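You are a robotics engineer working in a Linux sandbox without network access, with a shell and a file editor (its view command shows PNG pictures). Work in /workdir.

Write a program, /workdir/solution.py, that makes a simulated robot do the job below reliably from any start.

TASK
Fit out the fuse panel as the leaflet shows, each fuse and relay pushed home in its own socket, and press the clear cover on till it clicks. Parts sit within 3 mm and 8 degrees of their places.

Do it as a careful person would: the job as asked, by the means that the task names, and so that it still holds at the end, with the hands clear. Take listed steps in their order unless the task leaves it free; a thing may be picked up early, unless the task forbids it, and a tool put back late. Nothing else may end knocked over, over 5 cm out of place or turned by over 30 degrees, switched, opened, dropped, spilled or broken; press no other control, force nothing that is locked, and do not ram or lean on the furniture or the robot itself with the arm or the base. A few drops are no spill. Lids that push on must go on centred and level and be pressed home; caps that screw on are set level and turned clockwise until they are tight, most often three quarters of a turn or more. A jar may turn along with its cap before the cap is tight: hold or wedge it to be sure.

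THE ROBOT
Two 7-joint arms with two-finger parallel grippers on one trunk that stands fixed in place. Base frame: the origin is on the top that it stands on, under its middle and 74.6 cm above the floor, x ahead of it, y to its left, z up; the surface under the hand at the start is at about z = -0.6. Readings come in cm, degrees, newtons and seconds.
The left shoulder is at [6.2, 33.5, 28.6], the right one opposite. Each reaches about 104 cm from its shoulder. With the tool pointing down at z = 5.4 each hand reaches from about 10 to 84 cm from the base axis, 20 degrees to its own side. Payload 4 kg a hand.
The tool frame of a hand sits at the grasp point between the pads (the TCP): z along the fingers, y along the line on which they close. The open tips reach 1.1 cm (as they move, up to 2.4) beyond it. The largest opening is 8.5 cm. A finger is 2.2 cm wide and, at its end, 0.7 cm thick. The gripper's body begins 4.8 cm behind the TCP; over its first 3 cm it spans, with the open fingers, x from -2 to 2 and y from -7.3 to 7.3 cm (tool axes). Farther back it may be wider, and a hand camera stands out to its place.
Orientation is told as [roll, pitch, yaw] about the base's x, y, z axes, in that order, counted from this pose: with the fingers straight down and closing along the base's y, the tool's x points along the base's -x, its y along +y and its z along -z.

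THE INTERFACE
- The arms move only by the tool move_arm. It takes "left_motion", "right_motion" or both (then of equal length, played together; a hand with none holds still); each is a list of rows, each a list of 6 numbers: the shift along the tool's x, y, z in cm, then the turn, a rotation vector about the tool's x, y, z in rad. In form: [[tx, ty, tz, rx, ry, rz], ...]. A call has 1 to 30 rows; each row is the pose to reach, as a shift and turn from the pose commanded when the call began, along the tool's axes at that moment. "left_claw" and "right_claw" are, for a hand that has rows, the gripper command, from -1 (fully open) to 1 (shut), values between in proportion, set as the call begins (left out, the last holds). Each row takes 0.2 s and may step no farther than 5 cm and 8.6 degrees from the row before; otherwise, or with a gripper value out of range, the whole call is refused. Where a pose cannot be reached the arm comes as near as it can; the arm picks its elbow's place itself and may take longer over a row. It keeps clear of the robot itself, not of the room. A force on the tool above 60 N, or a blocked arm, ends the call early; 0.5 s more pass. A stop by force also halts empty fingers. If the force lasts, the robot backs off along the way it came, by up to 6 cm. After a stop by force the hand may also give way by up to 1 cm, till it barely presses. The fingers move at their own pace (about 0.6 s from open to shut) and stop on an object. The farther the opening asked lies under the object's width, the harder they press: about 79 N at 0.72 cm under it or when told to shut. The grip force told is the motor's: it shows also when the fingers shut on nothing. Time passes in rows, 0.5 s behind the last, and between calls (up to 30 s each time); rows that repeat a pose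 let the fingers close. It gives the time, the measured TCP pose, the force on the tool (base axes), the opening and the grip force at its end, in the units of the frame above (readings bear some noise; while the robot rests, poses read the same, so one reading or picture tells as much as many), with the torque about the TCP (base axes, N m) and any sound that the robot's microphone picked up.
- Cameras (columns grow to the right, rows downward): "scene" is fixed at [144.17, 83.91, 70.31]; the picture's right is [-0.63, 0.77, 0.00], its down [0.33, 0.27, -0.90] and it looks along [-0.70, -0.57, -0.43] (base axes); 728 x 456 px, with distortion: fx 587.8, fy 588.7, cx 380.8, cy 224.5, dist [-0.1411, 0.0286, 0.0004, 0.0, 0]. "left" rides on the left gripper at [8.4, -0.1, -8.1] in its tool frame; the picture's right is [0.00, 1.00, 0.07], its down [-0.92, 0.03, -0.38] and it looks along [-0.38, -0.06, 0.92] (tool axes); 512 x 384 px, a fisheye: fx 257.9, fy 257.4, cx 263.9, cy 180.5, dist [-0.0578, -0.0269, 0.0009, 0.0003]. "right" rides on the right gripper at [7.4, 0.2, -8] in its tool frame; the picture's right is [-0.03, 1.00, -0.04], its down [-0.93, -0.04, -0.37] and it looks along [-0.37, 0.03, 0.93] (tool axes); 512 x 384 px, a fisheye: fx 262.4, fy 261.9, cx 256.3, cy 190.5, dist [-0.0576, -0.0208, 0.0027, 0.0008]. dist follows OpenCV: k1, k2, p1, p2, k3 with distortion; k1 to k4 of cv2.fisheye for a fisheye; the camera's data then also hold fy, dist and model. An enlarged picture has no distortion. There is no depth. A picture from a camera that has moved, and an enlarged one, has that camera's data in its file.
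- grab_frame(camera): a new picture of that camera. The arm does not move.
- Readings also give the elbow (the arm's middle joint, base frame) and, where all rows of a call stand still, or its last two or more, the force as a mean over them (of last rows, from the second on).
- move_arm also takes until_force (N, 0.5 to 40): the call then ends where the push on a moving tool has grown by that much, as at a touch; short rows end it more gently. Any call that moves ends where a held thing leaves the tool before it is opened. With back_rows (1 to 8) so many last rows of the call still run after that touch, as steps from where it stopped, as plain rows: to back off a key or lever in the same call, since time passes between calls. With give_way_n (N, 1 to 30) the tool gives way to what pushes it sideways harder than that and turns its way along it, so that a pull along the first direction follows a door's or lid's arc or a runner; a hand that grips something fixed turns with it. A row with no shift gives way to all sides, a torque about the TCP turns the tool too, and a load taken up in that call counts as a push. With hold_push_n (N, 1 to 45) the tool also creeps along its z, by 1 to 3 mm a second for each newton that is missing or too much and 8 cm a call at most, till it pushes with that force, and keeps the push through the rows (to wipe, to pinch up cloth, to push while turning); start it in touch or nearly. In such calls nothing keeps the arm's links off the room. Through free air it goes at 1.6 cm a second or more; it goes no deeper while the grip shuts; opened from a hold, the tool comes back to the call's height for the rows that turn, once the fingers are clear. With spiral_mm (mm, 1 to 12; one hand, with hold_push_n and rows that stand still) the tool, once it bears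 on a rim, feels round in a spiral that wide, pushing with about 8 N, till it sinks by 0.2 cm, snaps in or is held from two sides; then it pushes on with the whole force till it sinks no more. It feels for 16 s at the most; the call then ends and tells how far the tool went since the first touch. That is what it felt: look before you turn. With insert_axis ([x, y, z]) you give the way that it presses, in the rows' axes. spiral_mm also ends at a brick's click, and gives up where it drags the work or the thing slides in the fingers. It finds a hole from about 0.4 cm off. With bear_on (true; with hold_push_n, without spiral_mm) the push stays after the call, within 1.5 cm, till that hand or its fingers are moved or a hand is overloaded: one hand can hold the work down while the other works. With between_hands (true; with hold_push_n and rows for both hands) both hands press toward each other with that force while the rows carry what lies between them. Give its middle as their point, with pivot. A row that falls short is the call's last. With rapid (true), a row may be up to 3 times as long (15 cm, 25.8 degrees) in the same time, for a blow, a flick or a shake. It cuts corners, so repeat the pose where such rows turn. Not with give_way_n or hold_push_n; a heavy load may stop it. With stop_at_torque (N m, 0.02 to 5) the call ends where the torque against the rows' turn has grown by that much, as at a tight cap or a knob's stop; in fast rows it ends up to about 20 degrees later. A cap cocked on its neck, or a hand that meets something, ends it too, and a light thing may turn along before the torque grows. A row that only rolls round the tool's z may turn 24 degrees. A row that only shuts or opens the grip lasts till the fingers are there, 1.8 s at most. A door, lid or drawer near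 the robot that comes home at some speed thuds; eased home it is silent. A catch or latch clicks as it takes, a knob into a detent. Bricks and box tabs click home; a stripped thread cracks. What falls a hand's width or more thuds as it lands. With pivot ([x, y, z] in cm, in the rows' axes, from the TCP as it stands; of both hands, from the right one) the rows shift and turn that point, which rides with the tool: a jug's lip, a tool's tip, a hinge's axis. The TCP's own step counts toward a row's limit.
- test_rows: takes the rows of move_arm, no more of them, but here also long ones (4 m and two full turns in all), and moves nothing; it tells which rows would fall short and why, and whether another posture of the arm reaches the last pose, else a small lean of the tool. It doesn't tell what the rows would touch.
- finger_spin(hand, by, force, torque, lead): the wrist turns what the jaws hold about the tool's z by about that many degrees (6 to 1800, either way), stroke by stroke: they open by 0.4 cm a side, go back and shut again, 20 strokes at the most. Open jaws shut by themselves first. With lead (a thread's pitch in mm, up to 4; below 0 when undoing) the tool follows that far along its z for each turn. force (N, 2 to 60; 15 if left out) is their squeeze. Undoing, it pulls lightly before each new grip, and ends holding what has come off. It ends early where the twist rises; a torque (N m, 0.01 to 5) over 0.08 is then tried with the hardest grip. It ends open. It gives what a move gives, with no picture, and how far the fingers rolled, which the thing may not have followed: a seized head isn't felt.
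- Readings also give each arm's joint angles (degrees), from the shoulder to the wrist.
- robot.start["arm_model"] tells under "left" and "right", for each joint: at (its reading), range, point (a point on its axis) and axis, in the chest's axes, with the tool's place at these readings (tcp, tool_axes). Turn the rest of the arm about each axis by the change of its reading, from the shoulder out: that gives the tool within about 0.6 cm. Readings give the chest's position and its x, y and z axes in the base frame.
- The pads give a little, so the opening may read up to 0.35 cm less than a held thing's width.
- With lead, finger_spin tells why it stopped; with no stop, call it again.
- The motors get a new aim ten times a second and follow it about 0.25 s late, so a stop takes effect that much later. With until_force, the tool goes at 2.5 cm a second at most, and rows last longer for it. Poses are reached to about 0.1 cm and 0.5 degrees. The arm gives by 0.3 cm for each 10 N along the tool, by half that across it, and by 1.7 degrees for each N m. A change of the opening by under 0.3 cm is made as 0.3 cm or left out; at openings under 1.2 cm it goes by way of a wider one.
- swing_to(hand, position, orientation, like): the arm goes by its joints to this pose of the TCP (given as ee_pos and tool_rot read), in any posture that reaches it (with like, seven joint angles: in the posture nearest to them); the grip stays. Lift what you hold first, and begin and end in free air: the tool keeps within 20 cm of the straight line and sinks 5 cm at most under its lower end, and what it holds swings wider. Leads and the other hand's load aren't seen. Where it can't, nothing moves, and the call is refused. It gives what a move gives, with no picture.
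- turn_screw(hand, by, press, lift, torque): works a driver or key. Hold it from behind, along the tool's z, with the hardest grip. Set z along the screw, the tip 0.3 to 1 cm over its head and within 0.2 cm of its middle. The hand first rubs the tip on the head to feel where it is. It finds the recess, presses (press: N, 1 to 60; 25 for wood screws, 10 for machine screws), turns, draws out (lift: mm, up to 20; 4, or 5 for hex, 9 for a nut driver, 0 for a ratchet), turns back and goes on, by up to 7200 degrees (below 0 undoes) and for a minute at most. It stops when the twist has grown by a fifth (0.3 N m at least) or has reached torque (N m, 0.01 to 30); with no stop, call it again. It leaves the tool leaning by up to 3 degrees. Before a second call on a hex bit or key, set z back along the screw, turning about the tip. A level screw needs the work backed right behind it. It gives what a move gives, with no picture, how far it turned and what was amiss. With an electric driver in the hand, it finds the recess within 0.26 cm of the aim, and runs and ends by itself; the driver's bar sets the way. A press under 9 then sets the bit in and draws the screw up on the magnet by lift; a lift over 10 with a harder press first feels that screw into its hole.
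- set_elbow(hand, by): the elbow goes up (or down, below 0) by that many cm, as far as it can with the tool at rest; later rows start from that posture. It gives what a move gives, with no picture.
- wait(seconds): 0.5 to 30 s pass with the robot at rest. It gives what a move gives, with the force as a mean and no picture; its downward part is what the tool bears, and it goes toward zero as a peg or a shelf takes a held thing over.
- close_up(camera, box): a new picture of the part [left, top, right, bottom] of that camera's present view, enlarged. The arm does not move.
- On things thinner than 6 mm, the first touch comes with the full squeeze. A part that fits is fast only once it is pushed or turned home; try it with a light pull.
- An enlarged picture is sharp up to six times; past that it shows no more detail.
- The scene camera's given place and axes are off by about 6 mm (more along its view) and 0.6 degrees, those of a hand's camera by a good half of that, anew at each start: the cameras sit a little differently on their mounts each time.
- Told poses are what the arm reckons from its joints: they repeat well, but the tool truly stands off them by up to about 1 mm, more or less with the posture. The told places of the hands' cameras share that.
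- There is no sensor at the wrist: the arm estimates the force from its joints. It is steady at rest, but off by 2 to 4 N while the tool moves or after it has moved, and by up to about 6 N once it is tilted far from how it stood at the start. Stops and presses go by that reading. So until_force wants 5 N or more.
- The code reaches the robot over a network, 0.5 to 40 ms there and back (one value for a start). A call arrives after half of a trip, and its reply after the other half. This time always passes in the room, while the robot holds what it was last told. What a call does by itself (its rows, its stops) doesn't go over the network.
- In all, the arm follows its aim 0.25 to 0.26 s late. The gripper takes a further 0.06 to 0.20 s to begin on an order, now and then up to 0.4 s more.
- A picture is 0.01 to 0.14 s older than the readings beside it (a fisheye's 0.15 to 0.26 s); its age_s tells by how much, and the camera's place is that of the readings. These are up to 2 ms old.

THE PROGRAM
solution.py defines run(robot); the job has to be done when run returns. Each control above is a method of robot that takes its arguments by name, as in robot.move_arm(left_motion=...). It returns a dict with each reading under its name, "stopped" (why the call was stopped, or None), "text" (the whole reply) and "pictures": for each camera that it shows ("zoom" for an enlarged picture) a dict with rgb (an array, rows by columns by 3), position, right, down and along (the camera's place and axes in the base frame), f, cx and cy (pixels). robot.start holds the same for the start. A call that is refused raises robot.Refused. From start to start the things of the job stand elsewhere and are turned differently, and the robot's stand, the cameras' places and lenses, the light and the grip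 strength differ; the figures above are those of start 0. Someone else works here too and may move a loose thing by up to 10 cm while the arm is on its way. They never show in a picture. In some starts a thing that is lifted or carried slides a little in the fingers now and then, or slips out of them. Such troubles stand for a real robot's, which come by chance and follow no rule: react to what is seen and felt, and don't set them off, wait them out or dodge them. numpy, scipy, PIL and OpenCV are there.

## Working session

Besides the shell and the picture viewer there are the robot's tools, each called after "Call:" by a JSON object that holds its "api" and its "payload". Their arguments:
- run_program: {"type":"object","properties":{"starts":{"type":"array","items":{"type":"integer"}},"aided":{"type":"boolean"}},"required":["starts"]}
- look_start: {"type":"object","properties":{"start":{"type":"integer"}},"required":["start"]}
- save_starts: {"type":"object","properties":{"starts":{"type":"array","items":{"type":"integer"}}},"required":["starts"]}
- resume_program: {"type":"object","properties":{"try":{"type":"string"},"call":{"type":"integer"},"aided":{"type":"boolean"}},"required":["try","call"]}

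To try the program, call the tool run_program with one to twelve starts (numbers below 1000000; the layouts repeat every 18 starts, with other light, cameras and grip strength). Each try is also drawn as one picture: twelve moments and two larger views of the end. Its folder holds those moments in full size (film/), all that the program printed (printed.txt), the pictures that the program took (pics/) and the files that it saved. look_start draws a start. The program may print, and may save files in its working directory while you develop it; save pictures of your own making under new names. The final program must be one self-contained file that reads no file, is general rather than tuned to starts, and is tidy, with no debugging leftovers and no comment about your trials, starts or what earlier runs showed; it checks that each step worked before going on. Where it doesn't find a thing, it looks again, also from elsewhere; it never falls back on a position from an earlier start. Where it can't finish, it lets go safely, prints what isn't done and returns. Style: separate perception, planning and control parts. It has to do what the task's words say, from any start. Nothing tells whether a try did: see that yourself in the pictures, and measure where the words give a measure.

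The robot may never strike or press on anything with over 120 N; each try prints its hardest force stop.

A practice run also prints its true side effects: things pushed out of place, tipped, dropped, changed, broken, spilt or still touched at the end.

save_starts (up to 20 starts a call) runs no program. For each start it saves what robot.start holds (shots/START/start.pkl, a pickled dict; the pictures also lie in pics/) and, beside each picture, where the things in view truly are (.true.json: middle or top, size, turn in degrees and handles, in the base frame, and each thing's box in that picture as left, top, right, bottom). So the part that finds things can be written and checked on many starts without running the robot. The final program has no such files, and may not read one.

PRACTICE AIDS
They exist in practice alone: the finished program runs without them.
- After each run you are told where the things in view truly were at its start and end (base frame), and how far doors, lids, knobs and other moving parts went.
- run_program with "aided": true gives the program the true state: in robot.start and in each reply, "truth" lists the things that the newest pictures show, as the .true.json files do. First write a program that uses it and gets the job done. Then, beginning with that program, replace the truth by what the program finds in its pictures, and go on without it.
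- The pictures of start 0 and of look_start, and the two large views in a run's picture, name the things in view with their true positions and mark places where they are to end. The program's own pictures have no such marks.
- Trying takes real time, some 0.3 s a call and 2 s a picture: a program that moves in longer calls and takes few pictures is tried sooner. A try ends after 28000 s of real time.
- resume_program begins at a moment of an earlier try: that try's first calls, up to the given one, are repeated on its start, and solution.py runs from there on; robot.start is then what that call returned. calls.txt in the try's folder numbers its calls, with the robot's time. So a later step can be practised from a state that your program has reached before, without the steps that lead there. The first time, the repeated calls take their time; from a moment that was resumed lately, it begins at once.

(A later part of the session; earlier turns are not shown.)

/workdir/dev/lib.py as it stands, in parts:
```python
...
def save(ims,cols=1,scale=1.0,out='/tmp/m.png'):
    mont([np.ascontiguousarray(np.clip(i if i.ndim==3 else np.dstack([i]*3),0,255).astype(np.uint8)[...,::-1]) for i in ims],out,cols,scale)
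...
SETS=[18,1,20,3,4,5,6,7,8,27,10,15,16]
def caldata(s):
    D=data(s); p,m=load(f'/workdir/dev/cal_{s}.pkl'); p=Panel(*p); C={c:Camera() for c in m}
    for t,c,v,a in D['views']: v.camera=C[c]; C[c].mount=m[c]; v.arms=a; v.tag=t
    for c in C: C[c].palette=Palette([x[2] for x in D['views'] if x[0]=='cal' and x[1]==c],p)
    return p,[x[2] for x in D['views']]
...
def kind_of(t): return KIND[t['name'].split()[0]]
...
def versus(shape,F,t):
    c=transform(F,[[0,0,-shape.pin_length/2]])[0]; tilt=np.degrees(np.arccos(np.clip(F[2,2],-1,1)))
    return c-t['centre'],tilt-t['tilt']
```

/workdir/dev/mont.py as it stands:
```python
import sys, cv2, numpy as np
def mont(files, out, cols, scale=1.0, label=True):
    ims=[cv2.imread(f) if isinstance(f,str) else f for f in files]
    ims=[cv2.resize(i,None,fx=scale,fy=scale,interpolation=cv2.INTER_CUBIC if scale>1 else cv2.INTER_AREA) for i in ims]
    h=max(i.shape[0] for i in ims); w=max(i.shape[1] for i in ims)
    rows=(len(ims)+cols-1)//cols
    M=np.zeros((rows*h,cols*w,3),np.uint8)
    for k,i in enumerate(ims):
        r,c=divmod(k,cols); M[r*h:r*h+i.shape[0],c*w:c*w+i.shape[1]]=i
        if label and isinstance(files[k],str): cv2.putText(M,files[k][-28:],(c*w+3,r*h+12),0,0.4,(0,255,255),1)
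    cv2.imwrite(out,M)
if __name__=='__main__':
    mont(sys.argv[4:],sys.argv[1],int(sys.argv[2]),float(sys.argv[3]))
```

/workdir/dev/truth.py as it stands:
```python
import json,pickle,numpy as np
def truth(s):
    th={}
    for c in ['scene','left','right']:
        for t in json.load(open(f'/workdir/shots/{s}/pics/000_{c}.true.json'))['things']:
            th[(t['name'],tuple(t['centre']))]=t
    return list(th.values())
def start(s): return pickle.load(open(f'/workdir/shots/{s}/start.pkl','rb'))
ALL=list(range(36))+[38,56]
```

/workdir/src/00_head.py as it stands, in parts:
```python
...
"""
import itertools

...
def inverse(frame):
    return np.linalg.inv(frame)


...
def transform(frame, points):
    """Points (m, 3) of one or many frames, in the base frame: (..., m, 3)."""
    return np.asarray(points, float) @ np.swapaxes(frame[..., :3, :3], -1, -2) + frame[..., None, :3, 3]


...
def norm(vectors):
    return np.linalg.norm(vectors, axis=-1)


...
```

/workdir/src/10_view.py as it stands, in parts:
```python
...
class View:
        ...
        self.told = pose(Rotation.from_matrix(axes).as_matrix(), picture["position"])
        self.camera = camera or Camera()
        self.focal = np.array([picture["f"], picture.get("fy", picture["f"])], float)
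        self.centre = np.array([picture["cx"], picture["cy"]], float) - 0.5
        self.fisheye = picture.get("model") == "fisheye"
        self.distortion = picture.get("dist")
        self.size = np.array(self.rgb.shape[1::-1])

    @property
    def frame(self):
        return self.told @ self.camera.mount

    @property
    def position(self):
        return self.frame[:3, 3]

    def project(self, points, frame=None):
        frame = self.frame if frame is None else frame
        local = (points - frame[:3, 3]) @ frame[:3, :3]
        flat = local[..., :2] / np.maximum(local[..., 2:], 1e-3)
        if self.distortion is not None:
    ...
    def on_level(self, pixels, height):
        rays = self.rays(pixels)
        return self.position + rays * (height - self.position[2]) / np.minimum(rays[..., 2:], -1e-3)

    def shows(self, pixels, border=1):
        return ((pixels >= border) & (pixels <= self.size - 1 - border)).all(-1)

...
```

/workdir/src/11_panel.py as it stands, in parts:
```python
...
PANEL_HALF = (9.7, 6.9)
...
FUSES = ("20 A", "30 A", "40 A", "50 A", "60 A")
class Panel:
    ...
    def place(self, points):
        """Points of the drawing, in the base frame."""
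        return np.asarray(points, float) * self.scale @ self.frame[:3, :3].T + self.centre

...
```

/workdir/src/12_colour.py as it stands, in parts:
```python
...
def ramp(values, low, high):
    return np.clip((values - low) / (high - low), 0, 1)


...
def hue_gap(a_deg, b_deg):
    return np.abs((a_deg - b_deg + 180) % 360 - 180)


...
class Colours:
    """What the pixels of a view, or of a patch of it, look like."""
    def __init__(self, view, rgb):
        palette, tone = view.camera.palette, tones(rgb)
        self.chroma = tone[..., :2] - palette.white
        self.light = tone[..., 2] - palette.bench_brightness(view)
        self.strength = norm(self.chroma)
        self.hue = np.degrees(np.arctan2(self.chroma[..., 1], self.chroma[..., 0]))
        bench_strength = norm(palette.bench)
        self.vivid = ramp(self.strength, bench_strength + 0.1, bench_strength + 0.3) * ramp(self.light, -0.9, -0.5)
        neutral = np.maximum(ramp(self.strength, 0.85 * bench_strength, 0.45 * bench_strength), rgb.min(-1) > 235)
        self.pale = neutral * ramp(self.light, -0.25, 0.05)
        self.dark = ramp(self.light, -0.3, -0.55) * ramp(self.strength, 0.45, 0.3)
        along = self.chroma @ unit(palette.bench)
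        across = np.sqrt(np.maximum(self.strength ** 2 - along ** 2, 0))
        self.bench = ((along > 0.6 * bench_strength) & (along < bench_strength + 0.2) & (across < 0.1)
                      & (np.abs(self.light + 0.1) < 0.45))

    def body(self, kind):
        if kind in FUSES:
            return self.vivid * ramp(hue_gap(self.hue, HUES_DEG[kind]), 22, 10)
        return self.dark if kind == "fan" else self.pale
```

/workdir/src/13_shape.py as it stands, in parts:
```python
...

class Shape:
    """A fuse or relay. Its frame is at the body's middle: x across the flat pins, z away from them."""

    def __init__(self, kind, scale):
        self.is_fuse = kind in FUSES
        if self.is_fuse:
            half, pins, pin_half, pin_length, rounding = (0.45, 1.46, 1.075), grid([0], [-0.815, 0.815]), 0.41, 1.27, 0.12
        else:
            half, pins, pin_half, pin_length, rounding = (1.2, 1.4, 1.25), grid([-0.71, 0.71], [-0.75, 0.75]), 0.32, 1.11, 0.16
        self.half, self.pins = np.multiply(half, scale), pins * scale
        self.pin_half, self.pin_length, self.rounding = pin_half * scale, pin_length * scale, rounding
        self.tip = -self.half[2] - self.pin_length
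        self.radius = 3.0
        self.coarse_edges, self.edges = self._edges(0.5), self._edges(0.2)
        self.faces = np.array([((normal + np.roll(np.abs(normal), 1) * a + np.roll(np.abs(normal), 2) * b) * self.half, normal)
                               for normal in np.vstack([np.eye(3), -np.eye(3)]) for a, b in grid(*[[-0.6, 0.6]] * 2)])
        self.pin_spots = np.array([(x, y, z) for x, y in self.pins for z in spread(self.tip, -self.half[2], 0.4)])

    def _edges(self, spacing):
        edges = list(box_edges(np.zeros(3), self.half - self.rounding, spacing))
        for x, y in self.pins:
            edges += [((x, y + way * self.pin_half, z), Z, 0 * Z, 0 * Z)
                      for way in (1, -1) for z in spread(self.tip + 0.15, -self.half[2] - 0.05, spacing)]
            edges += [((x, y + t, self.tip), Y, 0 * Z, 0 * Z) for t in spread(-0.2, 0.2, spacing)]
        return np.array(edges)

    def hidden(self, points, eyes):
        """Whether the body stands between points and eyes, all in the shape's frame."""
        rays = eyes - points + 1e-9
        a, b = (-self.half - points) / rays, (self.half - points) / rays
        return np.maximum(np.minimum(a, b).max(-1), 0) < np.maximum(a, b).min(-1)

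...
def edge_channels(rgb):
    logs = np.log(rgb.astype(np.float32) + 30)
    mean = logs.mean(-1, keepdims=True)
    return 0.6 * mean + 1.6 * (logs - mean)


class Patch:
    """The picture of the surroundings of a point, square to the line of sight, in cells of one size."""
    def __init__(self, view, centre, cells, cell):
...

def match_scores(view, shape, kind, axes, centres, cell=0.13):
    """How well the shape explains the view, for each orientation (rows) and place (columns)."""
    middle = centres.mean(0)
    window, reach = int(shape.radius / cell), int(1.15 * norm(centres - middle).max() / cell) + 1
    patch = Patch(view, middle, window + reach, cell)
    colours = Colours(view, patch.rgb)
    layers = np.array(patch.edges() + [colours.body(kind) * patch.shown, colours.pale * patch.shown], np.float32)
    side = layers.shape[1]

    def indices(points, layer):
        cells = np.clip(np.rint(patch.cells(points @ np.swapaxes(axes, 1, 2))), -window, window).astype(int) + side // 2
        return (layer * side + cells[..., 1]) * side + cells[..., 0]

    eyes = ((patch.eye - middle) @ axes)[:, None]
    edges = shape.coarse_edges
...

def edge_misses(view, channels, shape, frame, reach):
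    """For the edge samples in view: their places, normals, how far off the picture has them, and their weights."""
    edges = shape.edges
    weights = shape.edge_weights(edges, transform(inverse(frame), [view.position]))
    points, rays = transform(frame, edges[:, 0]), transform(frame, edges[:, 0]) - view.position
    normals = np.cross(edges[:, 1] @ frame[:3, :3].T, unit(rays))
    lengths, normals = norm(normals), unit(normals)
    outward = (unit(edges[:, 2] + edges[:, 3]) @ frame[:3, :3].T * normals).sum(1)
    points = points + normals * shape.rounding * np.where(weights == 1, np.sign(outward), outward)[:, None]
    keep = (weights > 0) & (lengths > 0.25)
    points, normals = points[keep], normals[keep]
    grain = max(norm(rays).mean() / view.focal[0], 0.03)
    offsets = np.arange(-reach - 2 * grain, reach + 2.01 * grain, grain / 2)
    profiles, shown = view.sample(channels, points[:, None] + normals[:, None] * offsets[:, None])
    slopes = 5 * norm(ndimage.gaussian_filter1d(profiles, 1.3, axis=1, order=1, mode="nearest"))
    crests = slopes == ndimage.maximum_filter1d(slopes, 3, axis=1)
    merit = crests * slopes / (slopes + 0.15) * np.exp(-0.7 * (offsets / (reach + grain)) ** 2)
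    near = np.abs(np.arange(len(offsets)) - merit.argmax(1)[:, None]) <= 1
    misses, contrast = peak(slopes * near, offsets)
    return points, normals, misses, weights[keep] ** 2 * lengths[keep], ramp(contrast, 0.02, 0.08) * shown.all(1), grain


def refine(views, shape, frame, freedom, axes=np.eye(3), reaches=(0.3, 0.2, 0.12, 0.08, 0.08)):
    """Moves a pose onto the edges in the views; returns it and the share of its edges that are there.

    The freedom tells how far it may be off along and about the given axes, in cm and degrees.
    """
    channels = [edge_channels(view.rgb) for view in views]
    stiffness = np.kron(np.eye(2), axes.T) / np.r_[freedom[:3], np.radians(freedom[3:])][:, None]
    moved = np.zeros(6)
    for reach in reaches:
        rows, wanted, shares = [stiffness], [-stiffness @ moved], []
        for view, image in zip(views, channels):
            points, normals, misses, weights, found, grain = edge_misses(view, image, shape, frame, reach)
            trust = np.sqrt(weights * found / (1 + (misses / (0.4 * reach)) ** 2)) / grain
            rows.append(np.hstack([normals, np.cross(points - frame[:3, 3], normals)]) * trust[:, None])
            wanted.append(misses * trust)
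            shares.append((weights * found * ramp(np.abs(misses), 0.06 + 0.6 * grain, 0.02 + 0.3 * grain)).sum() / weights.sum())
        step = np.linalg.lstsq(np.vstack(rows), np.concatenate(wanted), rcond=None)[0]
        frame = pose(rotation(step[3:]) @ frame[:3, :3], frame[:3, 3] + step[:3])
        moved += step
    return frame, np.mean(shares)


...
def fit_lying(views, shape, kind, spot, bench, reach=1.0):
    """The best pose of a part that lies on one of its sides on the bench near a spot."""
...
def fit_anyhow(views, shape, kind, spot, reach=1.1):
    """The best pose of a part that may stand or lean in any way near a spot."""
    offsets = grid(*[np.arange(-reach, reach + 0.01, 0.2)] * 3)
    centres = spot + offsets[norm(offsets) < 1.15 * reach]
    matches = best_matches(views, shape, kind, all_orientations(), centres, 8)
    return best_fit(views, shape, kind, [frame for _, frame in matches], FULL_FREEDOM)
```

View /tmp/m.png

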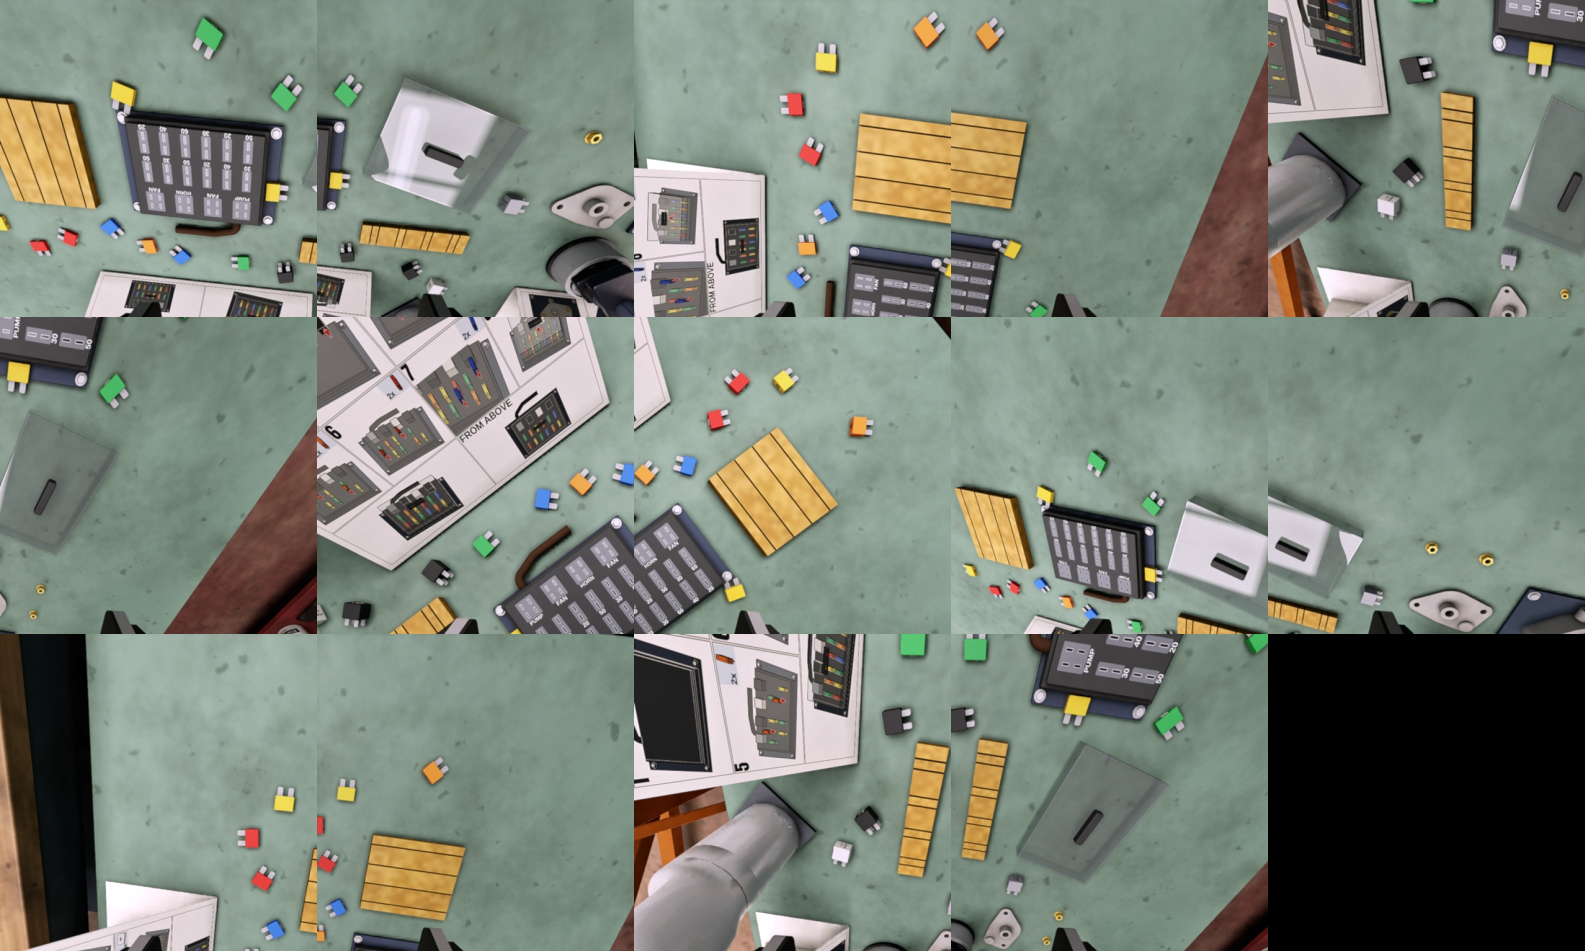

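```bash
cd /workdir && python - <<'E'
import re
s=open('src/13_shape.py').read()
s=s.replace('shape, kind, ','part, ').replace('colours.body(kind)','colours.body(part)')
s=re.sub(r'\bshape\.(?=[a-z])','part.',s)
s=s.replace('channels, shape, frame','channels, part, frame').replace('views, shape, frame','views, part, frame').replace('image, shape, frame','image, part, frame')
s=s.replace('class Shape:','class Part:').replace("in the shape's frame","in the part's frame")
s=s.replace('''    def __init__(self, kind, scale):
        self.is_fuse = kind in FUSES
''','''    def __init__(self, kind, scale, hue=0.0):
        self.kind, self.hue = kind, hue
        self.frame, self.quality = None, 0.0
        self.is_fuse = kind in FUSES
''')
open('src/13_shape.py','w').write(s)
s=open('src/12_colour.py').read()
s=s[:s.index('    def body')]+'''    def body(self, part):
        if part.is_fuse:
            return self.vivid * ramp(hue_gap(self.hue, part.hue), 24, 12)
        return self.pale if part.kind in ("pump", "horn") else self.dark
'''
open('src/12_colour.py','w').write(s)
E
grep -n "shape" src/13_shape.py; cd dev; cat > t17.py <<'E'
from lib import *
for a,b in ((15,33),(0,18),(16,34)):
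    A={t['name']+str(t['centre'][:2]) for t in truth(a)}; B={t['name']+str(t['centre'][:2]) for t in truth(b)}; print(len(A),len(B),len(A&B))
ims=[]
for s,f in ((15,lambda t:t['tilt']<30),(16,lambda t:t['tilt']!=90 or t['foot_top_z'][0]>b+.3),(18,lambda t:t['tilt']<30),(27,lambda t:t['tilt']!=90 or t['foot_top_z'][0]>b+.3)):
    p,V=caldata(s); b=p.bench
    for t in truth(s):
        if f(t):
            c=np.array(t['centre']); print(s,t['name'],t['tilt'])
            W=[v for v in V if v.tag=='wide' and v.shows(v.project(c),20)][:3]
            ims+=[Patch(v,c,80,.07).rgb for v in W]+[np.zeros((161,161,3))]*(3-len(W))
save(ims,9)
E
python t17.py
```

```text
2:# Perception: the pose of a thing of known shape, from its edges in one or more views
101:    """How well the shape explains the view, for each orientation (rows) and place (columns)."""
107:    side = layers.shape[1]
126:    templates = csr_matrix((weights.ravel(), columns, np.arange(len(axes) + 1) * weights.shape[1]))
209:    return (tilts[:, None] @ turn(Z, spread(0, 180, step_deg))).reshape(-1, 3, 3)
16 16 16
16 16 14
16 16 14
15 twenty amp blade fuse 0
16 thirty amp blade fuse 51
16 fan relay 98
18 horn relay 0
27 twenty amp blade fuse 48
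27 fifty amp blade fuse 99
```

View /tmp/m.png

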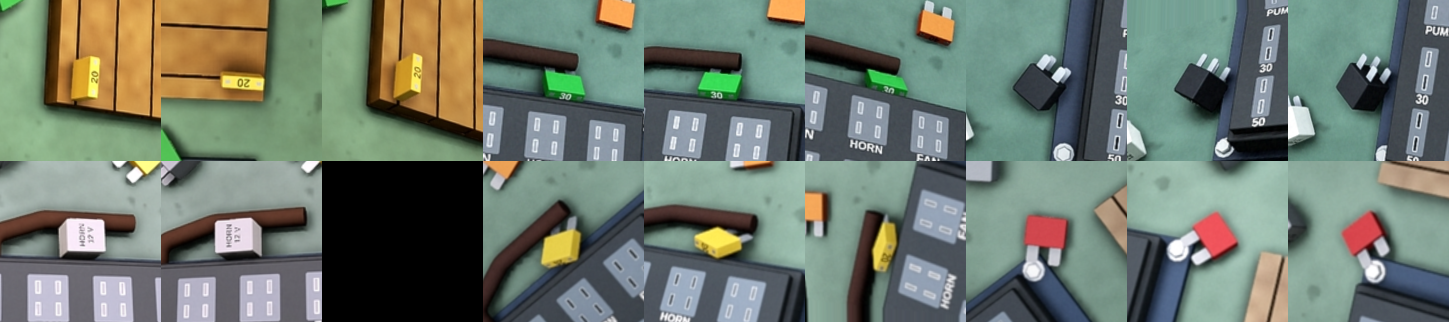

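```bash
cd /workdir/dev && cat > t18.py <<'E'
from lib import *
def faces_in(view, bench, limit):
    rgb = cv2.GaussianBlur(view.rgb, (0, 0), 0.9)
    channels, colours = edge_channels(rgb), Colours(view, rgb)
    even = np.sqrt(sum(cv2.Scharr(channels, -1, *way) ** 2 for way in ((1, 0), (0, 1))).sum(-1)) / 32 < limit
    faces = []
    for kind, mask, height in (("20 A", colours.vivid, 1.0), ("fan", colours.dark, 2.0), ("horn", colours.pale, 2.0)):
        count, labels, stats, middles = cv2.connectedComponentsWithStats(np.uint8(even & (mask > 0.5)), connectivity=4)
        for k in np.flatnonzero(stats[1:, 4] > 20) + 1:
            spot = view.on_level(middles[k], bench + height)
            grain = norm(spot - view.position) / view.focal[0]
            if 0.7 < stats[k, 4] * grain ** 2 < 14 and view.shows(np.array([stats[k, :2], stats[k, :2] + stats[k, 2:4]]), 3).all():
                inside = labels == k
                short, long = np.sort(cv2.minAreaRect(cv2.findNonZero(np.uint8(inside)))[1]) * grain
                if long < 6 and short > 0.5:
                    faces.append((spot, kind, np.median(colours.hue[inside]), stats[k,4]*grain**2, short,long, inside))
    return faces
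for limit in (0.03,0.05,0.08):
  print('limit',limit)
  for s in SETS:
    p,V=caldata(s); W=[v for v in V if v.tag=='wide']; F=[faces_in(v,p.bench,limit) for v in W]; o=[]; used=0
    for t in truth(s):
        c=np.array(t['centre']); k=kind_of(t); k='20 A' if k in FUSES else 'horn' if k=='pump' else k
        n=sum(v.shows(v.project(c),25) for v in W); m=[sum(f[1]==k and norm((f[0]-c)[:2])<2.5 for f in fs) for fs in F]; used+=sum(m); m=sum(x>0 for x in m)
        if m<n-1 or m<2: o.append(f"{kind_of(t)}:{m}/{n}")
    print(s,sum(map(len,F))-used,o)
    if s==16 and limit==.05:
        ims=[]
        for v,fs in zip(W,F):
            im=v.rgb.copy()
            for f in fs: im[f[-1]]={'20 A':(255,0,255),'fan':(255,0,0),'horn':(0,0,255)}[f[1]]
            ims.append(im)
        save(ims,5,.6)
E
python t18.py
```

```text
limit 0.03
18 171 []
1 162 []
20 159 ['20 A:0/2', '20 A:1/4']
3 182 []
4 273 []
5 176 []
6 217 []
7 151 []
8 245 []
27 154 ['20 A:2/4']
10 222 []
15 192 ['20 A:3/5']
16 115 []
limit 0.05
18 184 []
1 213 []
20 162 ['20 A:0/2', '20 A:1/4']
3 169 []
4 294 []
5 230 []
6 235 []
7 178 []
8 232 []
27 188 ['20 A:2/4']
10 253 []
15 215 ['20 A:2/5']
16 131 []
limit 0.08
18 203 []
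1 239 []
20 168 ['20 A:0/2', '20 A:1/4']
3 166 []
4 301 []
5 235 []
6 249 []
7 185 []
8 246 []
27 204 []
10 279 []
15 227 ['20 A:2/5']
16 156 []
```

View /tmp/m.png

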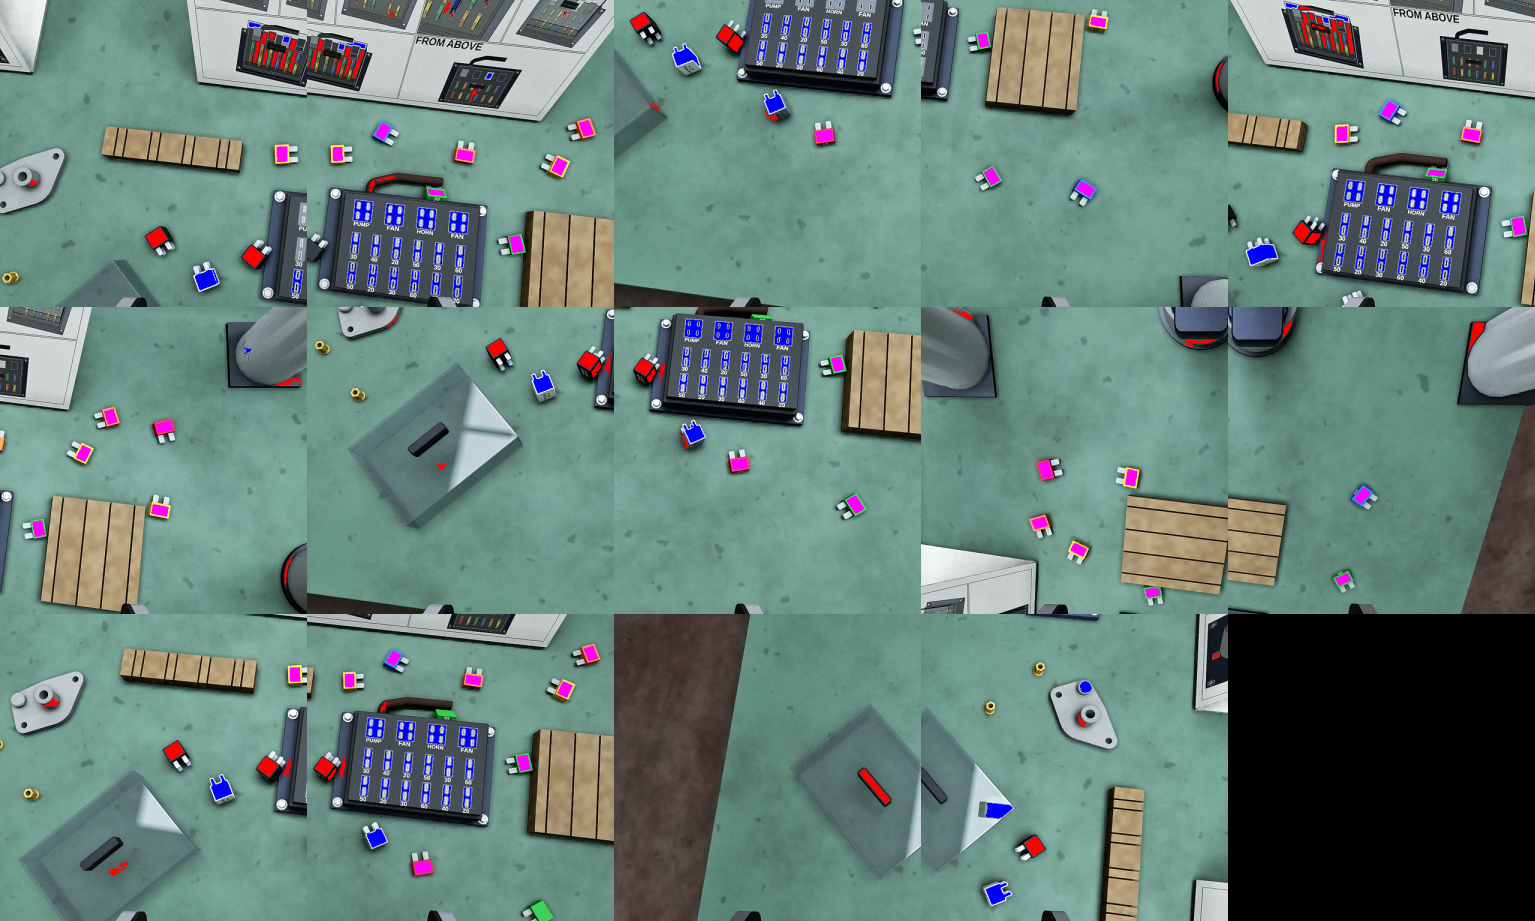

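```bash
cd /workdir/dev && cat > t19.py <<'E'
from lib import *
ims=[]
for s in (20,7):
    p,V=caldata(s); pal=V[0].camera.palette; print(pal.white,pal.bench,norm(pal.bench))
    for t in truth(s):
        if kind_of(t) in('20 A','40 A','pump','horn'):
            c=np.array(t['centre'])
            W=[v for v in V if v.tag=='wide' and v.shows(v.project(c),20)][:2]
            for v in W:
                rgb=Patch(v,c,70,.05).rgb; ims.append(rgb)
                if kind_of(t)=='20 A':
                    C=Colours(v,rgb); m=(hue_gap(C.hue,-86)<15)&(C.strength>.2); print(s,np.median(rgb[m],0),np.median(C.strength[m]))
save(ims,7)
E
python t19.py
```

```text
[ 0.015 -0.02 ] [-0.104 -0.053] 0.11633148
20 [254. 254. 187.] 0.27205503
20 [254. 254. 187.] 0.26325116
20 [254. 254. 163.] 0.39539883
20 [253. 251. 144.] 0.3967592
20 [230. 212.  99.] 0.5173715
20 [249. 246. 170.] 0.27534816
[-0.068 -0.004] [-0.191 -0.168] 0.2545816
7 [251. 254. 137.] 0.58431417
7 [255. 255. 149.] 0.5105972
7 [252. 254. 139.] 0.57087356
7 [248. 254. 137.] 0.58513355
7 [249. 254. 135.] 0.5938227
7 [248. 254. 130.] 0.6315966
```

View /tmp/m.png

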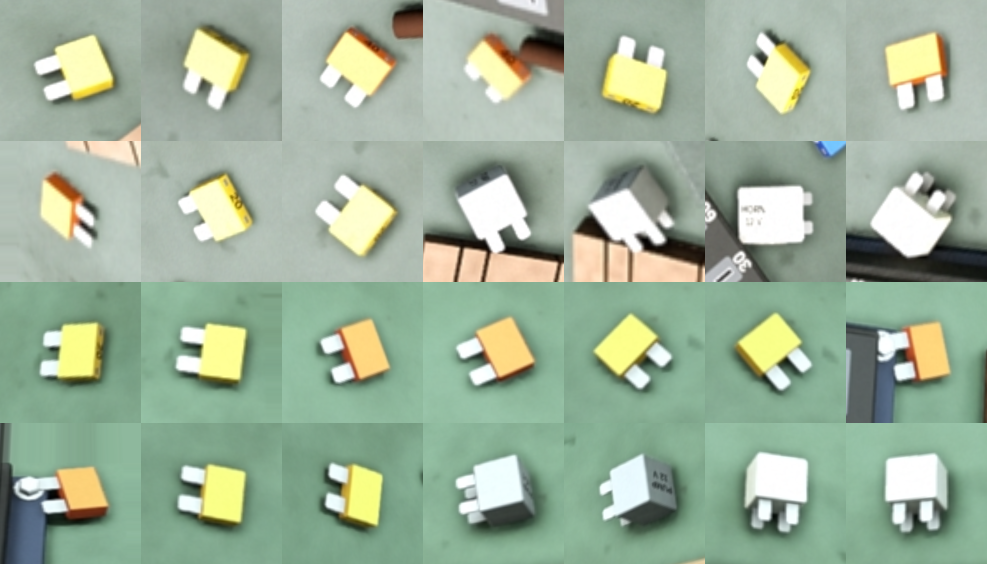

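```bash
cd /workdir && python - <<'E'
s=open('src/12_colour.py').read()
s=s.replace('''        self.vivid = ramp(self.strength, bench_strength + 0.1, bench_strength + 0.3) * ramp(self.light, -0.9, -0.5)
''','''        self.washed_out = (rgb[..., 0] > 244) & (rgb[..., 2] < 228)
        self.vivid = np.where(self.washed_out, ramp(self.strength, 0.12, 0.22),
                              ramp(self.strength - bench_strength, 0.1, 0.3) * ramp(self.light, -0.9, -0.5))
''').replace("ramp(hue_gap(self.hue, part.hue), 24, 12)","ramp(hue_gap(self.hue, part.hue) - 30 * self.washed_out, 24, 12)")
open('src/12_colour.py','w').write(s)
E
cat > src/14_find.py <<'E'
# ======================================================================================
# Perception: finding the loose parts and telling them apart
# ======================================================================================

Face = collections.namedtuple("Face", "view spot kind hue")


def faces_in(view, bench):
    """Evenly coloured patches that have the size of a part or of the cover's handle."""
    rgb = cv2.GaussianBlur(view.rgb, (0, 0), 0.9)
    channels, colours = edge_channels(rgb), Colours(view, rgb)
    even = sum(cv2.Scharr(channels, -1, *way) ** 2 for way in ((1, 0), (0, 1))).sum(-1) < 1.3 ** 2
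    for kind, mask, height, lengths in (("20 A", colours.vivid, 1.0, (1.6, 4.4)), ("fan", colours.dark, 2.0, (1.6, 4.8)),
                                        ("horn", colours.pale, 2.0, (1.6, 5.4)), ("cover", colours.dark, 4.6, (3.5, 6.0))):
        _, labels, stats, middles = cv2.connectedComponentsWithStats(np.uint8(even & (mask > 0.5)), connectivity=4)
        for k in np.flatnonzero(stats[1:, 4] > 20) + 1:
            spot = view.on_level(middles[k], bench + height)
            grain = norm(spot - view.position) / view.focal[0]
            corners = np.cumsum(stats[k, :4].reshape(2, 2), 0)
            if 0.8 < stats[k, 4] * grain ** 2 < 14 and view.shows(corners, 3).all():
                inside = labels == k
                short, long = np.sort(cv2.minAreaRect(cv2.findNonZero(np.uint8(inside)))[1]) * grain
                if short > 0.5 and lengths[0] < long < lengths[1] and (kind != "cover" or long > 1.8 * short):
                    yield Face(view, spot, kind, colours.mean_hue(inside))


def seed_groups(views, bench):
    """The faces of all views, grouped by place and colour; the best attested group comes first."""
    faces = [face for view in views for face in faces_in(view, bench)]
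    alike = np.array([[a.kind == b.kind and norm(a.spot - b.spot) < 1.9 and (a.kind not in FUSES or hue_gap(a.hue, b.hue) < 14)
                       for a in faces] for b in faces])
    while alike.any():
        members = np.flatnonzero(alike[alike.sum(1).argmax()])
        alike[members] = alike[:, members] = False
        yield [faces[k] for k in members]


def measure_hue(views, part):
    """A fuse's hue, where possible from the faces that the light does not wash out."""
    hues, weights = [], []
    for view in views:
        colours = Colours(view, Patch(view, part.centre, 15, 0.1).rgb)
        hues.append((colours.hue - part.hue + 180) % 360 - 180)
        weights.append((colours.vivid > 0.9) * np.where(colours.washed_out, 0.01, 1) * (np.abs(hues[-1]) < 55))
    hues, weights = np.ravel(hues), np.ravel(weights)
    order = hues.argsort()
    return part.hue + hues[order][np.searchsorted(weights[order].cumsum(), weights.sum() / 2)] * (weights.sum() > 0)
E
python - <<'E'
s=open('/workdir/src/00_head.py').read().replace('import itertools','import collections\nimport itertools'); open('/workdir/src/00_head.py','w').write(s)
s=open('/workdir/src/12_colour.py').read().replace('''    def body(''','''    def mean_hue(self, mask):
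        return np.degrees(np.arctan2(*self.chroma[mask].mean(0)[::-1]))

    def body(''');open('/workdir/src/12_colour.py','w').write(s)
s=open('/workdir/src/13_shape.py').read().replace('''    def _edges(''','''    @property
    def centre(self):
        return self.frame[:3, 3]

    def _edges(''');open('/workdir/src/13_shape.py','w').write(s)
E
cd dev; cat > t20.py <<'E'
from lib import *
for s in map(int,sys.argv[1:]):
    p,V=caldata(s); W=[v for v in V if v.tag=='wide']; T=truth(s); t0=time.time(); good={}; bad=[]; cov=[]; found=[]; n=0;m=0
    for g in seed_groups(W,p.bench):
        spot=np.mean([f.spot for f in g],0); views=list({id(f.view):f.view for f in g}.values()); k=g[0].kind
        l=transform(inverse(p.frame),[spot])[0]/p.scale
        if (abs(l[:2])<np.add(PANEL_HALF,0.3)).all(): continue
        showing=sum(v.shows(v.project(spot),25) for v in W)
        if k=='cover': cov.append((len(views),showing,l[:2].round().tolist())); continue
        if len(views)<0.3*showing or any(norm(spot-q.centre)<2.3 and q.quality>.5 for q in found): continue
        part=Part(k,p.scale,g[0].hue); q,F=fit_lying(views[:3],part,spot,p.bench,1.2); how='l'; n+=1
        if q<.56 and len(views)>1:
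            m+=1
            q2,F2=fit_anyhow(views[:3],part,spot+.4*Z*part.is_fuse,1.4)
            if q2>q+.04: q,F,how=q2,F2,'a'
        part.frame,part.quality=F,q; found.append(part)
        t=min(T,key=lambda t:norm(part.centre-t['centre'])); d,dt=versus(part,F,t)
        if norm(d)<1.5 and (kind_of(t) in FUSES)==part.is_fuse: good.setdefault(T.index(t),[]).append((round(q,2),how,round(norm(d),2),round(dt),round(measure_hue(views,part)) if part.is_fuse else 0))
        else: bad.append((round(q,2),how,k,len(views),int(showing),l[:2].round().tolist()))
    print(s,f'{time.time()-t0:.0f}s',n,m,len(good),'weak',[(kind_of(T[i]),)+tuple(map(str,g)) for i,g in good.items() if max(g)[0]<.56 or max(g)[1]=='a' or len(g)>1 or abs(max(g)[3])>5],'\n   bad',sorted(bad)[::-1][:3],'\n   cov',[c for c in cov if c[0]>.5*c[1]][:4],'\n   hue',{k:[max(g)[4] for i,g in good.items() if kind_of(T[i])==k] for k in FUSES},flush=True)
E
export OMP_NUM_THREADS=1; (python t20.py 18 1 20 3 4 5 6 > /tmp/a.txt &  python t20.py 7 8 27 10 15 16 > /tmp/b.txt; wait); cat /tmp/a.txt /tmp/b.txt | sed 's/np.float64//g; s/np.int64//g' | tr -d "\"'"
```

```text
18 13s 53 16 16 weak [(50 A, ((0.7), a, (0.05), 2, 7)), (horn, ((0.54), a, (0.38), 13, 0))] 
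   bad [((0.64), a, fan, 2, 4, [-12.0, 27.0]), ((0.59), a, 20 A, 4, 4, [-36.0, 12.0]), ((0.57), a, 20 A, 4, 4, [-30.0, 12.0])] 
   cov [(2, (3), [-6.0, 25.0]), (2, (3), [47.0, 2.0]), (2, (3), [-29.0, -12.0]), (2, (2), [52.0, -1.0])] 
   hue {20 A: [-87, -88, -88], 30 A: [-143, -143, -142], 40 A: [-62, -58], 50 A: [7, 6], 60 A: [157, 158]}
1 13s 63 17 16 weak [(20 A, ((0.77), a, (0.12), 3, -86)), (20 A, ((0.59), l, (0.18), -8, -86))] 
   bad [((0.6), a, 20 A, 4, 4, [-26.0, 12.0]), ((0.59), a, 20 A, 6, 5, [-19.0, 12.0]), ((0.56), a, fan, 2, 3, [-12.0, 26.0])] 
   cov [(2, (3), [-13.0, 26.0]), (1, (1), [-7.0, 39.0]), (1, (1), [-7.0, 25.0])] 
   hue {20 A: [-86, -88, -86], 30 A: [-146, -146, -145], 40 A: [-69, -68], 50 A: [-4, -4], 60 A: [140, 140]}
20 8s 55 9 16 weak [(50 A, ((0.66), a, (0.22), 0, -14)), (horn, ((0.63), a, (0.25), 1, 0))] 
   bad [((0.58), a, fan, 2, 3, [8.0, 24.0]), ((0.57), a, 20 A, 2, 4, [-24.0, 12.0]), ((0.53), a, 20 A, 2, 4, [-18.0, 13.0])] 
   cov [(2, (3), [-40.0, 29.0]), (1, (1), [57.0, 10.0]), (1, (1), [57.0, 17.0]), (1, (0), [57.0, 24.0])] 
   hue {20 A: [-85, -87, -85], 30 A: [-154, -153, -152], 40 A: [-59, -58], 50 A: [-14, -15], 60 A: [151, 149]}
3 8s 67 5 16 weak [(30 A, ((0.57), l, (0.68), -22, -144))] 
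   bad [((0.56), l, fan, 1, 2, [-12.0, 27.0]), ((0.55), l, fan, 1, 2, [11.0, 24.0]), ((0.53), l, fan, 2, 4, [44.0, -3.0])] 
   cov [(3, (3), [-6.0, 24.0]), (4, (4), [43.0, -3.0]), (2, (3), [-35.0, -18.0]), (1, (1), [45.0, -27.0])] 
   hue {20 A: [-89, -87, -87], 30 A: [-144, -144, -145], 40 A: [-66, -65], 50 A: [1, 0], 60 A: [142, 141]}
4 17s 75 21 16 weak [] 
   bad [((0.62), a, 20 A, 2, 5, [-29.0, 12.0]), ((0.53), a, 20 A, 4, 5, [-25.0, 12.0]), ((0.52), a, 20 A, 3, 4, [-35.0, 12.0])] 
   cov [(4, (6), [-7.0, 22.0]), (2, (3), [-39.0, 28.0]), (2, (3), [-36.0, 27.0]), (1, (1), [-50.0, 38.0])] 
   hue {20 A: [-86, -86, -83], 30 A: [-142, -143, -142], 40 A: [-61, -64], 50 A: [6, 6], 60 A: [147, 147]}
5 11s 47 14 16 weak [(60 A, ((0.72), a, (0.16), 0, 139))] 
   bad [((0.54), a, 20 A, 2, 3, [-35.0, 13.0]), ((0.51), a, 20 A, 2, 4, [-25.0, 13.0]), ((0.5), a, 20 A, 2, 4, [-33.0, 12.0])] 
   cov [(4, (4), [-9.0, 24.0]), (3, (5), [-27.0, -7.0]), (1, (1), [13.0, -38.0]), (1, (1), [-33.0, -43.0])] 
   hue {20 A: [-88, -88, -87], 30 A: [-148, -148, -149], 40 A: [-69, -64], 50 A: [-5, -5], 60 A: [139, 140]}
6 13s 57 17 16 weak [(20 A, ((0.7), a, (0.11), -4, -91))] 
   bad [((0.65), a, 20 A, 2, 4, [-37.0, 12.0]), ((0.63), a, 20 A, 2, 4, [-31.0, 12.0]), ((0.59), a, 20 A, 2, 4, [-25.0, 12.0])] 
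   cov [(2, (2), [9.0, 25.0]), (2, (3), [-41.0, 27.0]), (1, (1), [-52.0, 51.0]), (1, (1), [-36.0, -39.0])] 
   hue {20 A: [-94, -91, -88], 30 A: [-147, -148, -148], 40 A: [-60, -59], 50 A: [-4, -4], 60 A: [139, 140]}
7 10s 45 9 16 weak [(40 A, ((0.59), l, (0.23), -9, -47))] 
   bad [((0.58), l, fan, 1, 3, [-7.0, 29.0]), ((0.58), a, fan, 3, 3, [-11.0, 30.0]), ((0.53), a, 20 A, 3, 5, [-25.0, 11.0])] 
   cov [(2, (3), [-10.0, 28.0]), (1, (1), [54.0, -25.0]), (1, (1), [31.0, -42.0]), (1, (1), [-18.0, 40.0])] 
   hue {20 A: [-82, -87, -81], 30 A: [-141, -140, -141], 40 A: [-47, -55], 50 A: [9, 9], 60 A: [149, 148]}
8 15s 65 19 16 weak [(30 A, ((0.76), a, (0.08), 1, -153))] 
   bad [((0.68), a, fan, 2, 4, [-7.0, -8.0]), ((0.6), a, 20 A, 3, 3, [-37.0, 13.0]), ((0.57), a, fan, 2, 3, [19.0, 25.0])] 
   cov [(2, (2), [-1.0, 26.0]), (3, (4), [42.0, -2.0]), (2, (3), [0.0, -9.0]), (2, (3), [-30.0, -21.0])] 
   hue {20 A: [-90, -90, -91], 30 A: [-153, -152, -152], 40 A: [-74, -74], 50 A: [-26, -26], 60 A: [129, 129]}
27 10s 46 11 16 weak [(50 A, ((0.69), l, (0.29), -9, 0)), (20 A, ((0.57), a, (0.13), 4, -80))] 
   bad [((0.57), a, fan, 2, 4, [-8.0, 26.0]), ((0.54), l, fan, 1, 3, [-5.0, 25.0]), ((0.51), a, horn, 2, 4, [-29.0, -11.0])] 
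   cov [(1, (1), [59.0, 0.0]), (1, (1), [51.0, -21.0]), (1, (1), [-29.0, 45.0]), (1, (1), [-17.0, 35.0])] 
   hue {20 A: [-79, -79, -80], 30 A: [-143, -143, -143], 40 A: [-55, -54], 50 A: [0, 0], 60 A: [138, 141]}
10 13s 67 18 16 weak [] 
   bad [((0.6), a, 20 A, 2, 6, [31.0, 7.0]), ((0.58), a, 20 A, 2, 3, [-30.0, 13.0]), ((0.56), a, fan, 2, 3, [-14.0, 28.0])] 
   cov [(3, (4), [-27.0, 1.0]), (2, (3), [-16.0, 25.0]), (2, (3), [-13.0, 25.0]), (2, (3), [-20.0, 26.0])] 
   hue {20 A: [-89, -86, -87], 30 A: [-149, -150, -150], 40 A: [-64, -65], 50 A: [-9, -8], 60 A: [150, 147]}
15 11s 59 12 16 weak [(30 A, ((0.76), a, (0.11), 0, -141)), (20 A, ((0.6), a, (0.47), 25, -72))] 
   bad [((0.59), a, fan, 2, 3, [49.0, -3.0]), ((0.59), a, 20 A, 3, 4, [-18.0, 12.0]), ((0.58), a, 20 A, 3, 4, [-24.0, 12.0])] 
   cov [(2, (2), [-9.0, 24.0]), (2, (3), [-34.0, -19.0]), (2, (2), [-15.0, 25.0]), (1, (1), [-19.0, 33.0])] 
   hue {20 A: [-83, -72, -86], 30 A: [-141, -141, -142], 40 A: [-45, -46], 50 A: [9, 9], 60 A: [138, 138]}
16 6s 32 5 16 weak [(fan, ((0.68), a, (0.2), 1, 0)), (30 A, ((0.6), a, (0.17), -23, -142))] 
   bad [((0.57), a, fan, 2, 3, [-15.0, 27.0]), ((0.53), a, fan, 2, 2, [7.0, 25.0]), ((0.51), l, fan, 1, 1, [57.0, -4.0])] 
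   cov [(3, (2), [-12.0, 26.0]), (3, (2), [-17.0, 27.0]), (3, (3), [-35.0, -17.0]), (1, (1), [53.0, 28.0])] 
   hue {20 A: [-84, -83, -83], 30 A: [-142, -142, -142], 40 A: [-52, -56], 50 A: [14, 13], 60 A: [156, 157]}
```

```bash
cd /workdir/dev && cat > t21.py <<'E'
from lib import *
ims=[]
for s,l in ((18,(-29,-12)),(5,(-27,-7)),(16,(-35,-17)),(10,(-27,1))):
    p,V=caldata(s); c=p.place([*l,0.5])
    ims+=[Patch(v,c,190,.072).rgb for v in V if v.tag=='wide' and v.shows(v.project(c),60)][:3]
save(ims,4)
E
python t21.py; ls ../runs/003_start0 | head -50 | tr '\n' ' '; cat base.py | head -30
```

```text
calls.txt film film.png pics printed.txt solution.py z01_leaf.pkl z02_leaf.pkl z03_leaf.pkl z04_leaf.pkl z05_panel.pkl z06_panelq.pkl z07_panelq.pkl z08_panelq.pkl z09_panelq.pkl z10_panel.pkl z11_panel.pkl z12_panel.pkl z13_panel.pkl z14_panel.pkl z15_panel.pkl z16_cover.pkl z17_cover.pkl z18_fuse.pkl z19_fuse.pkl z20_relay.pkl z21_relay.pkl z22_grip.pkl z23_grip.pkl z24_grip.pkl z25_tips.pkl import numpy as np, cv2, pickle
from scipy.spatial.transform import Rotation as Rot
DOWN = np.diag([-1.0, 1.0, -1.0])
def rpy_to_R(rpy): return Rot.from_euler('xyz', rpy, degrees=True).as_matrix() @ DOWN
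def R_to_rpy(R): return Rot.from_matrix(R @ DOWN.T).as_euler('xyz', degrees=True)
class Arm:
    def __init__(s, robot, side):
        s.r, s.side = robot, side
        s.take(robot.start); s.p, s.R = s.mp.copy(), s.mR.copy()
    def take(s, rep):
        s.rep = rep
        s.mp = np.array(rep[s.side+'_ee_pos']); s.mR = rpy_to_R(rep[s.side+'_tool_rot'])
    def rows(s, p, R, step=4.0, ang=7.5):
        d = s.R.T @ (np.array(p, float) - s.p); rv = Rot.from_matrix(s.R.T @ R).as_rotvec()
        n = max(1, int(np.ceil(np.linalg.norm(d)/step)), int(np.ceil(np.degrees(np.linalg.norm(rv))/ang)))
        return [list(map(float, np.r_[d, rv]*(k+1)/n)) for k in range(n)]
    def go(s, p, R=None, claw=None, step=4.0, hold=0, **kw):
        R = s.R if R is None else R
        rows = s.rows(p, R, step); rows += [rows[-1]]*hold
        a = {s.side+'_motion': rows}
        if claw is not None: a[s.side+'_claw'] = claw
        rep = s.r.move_arm(**a, **kw); s.take(rep)
        s.p, s.R = np.array(p, float), R
        if rep['stopped']: s.p, s.R = s.mp.copy(), s.mR.copy()
        return rep
def dump(name, pic):
    pickle.dump(pic, open(name+'.pkl','wb'))
```

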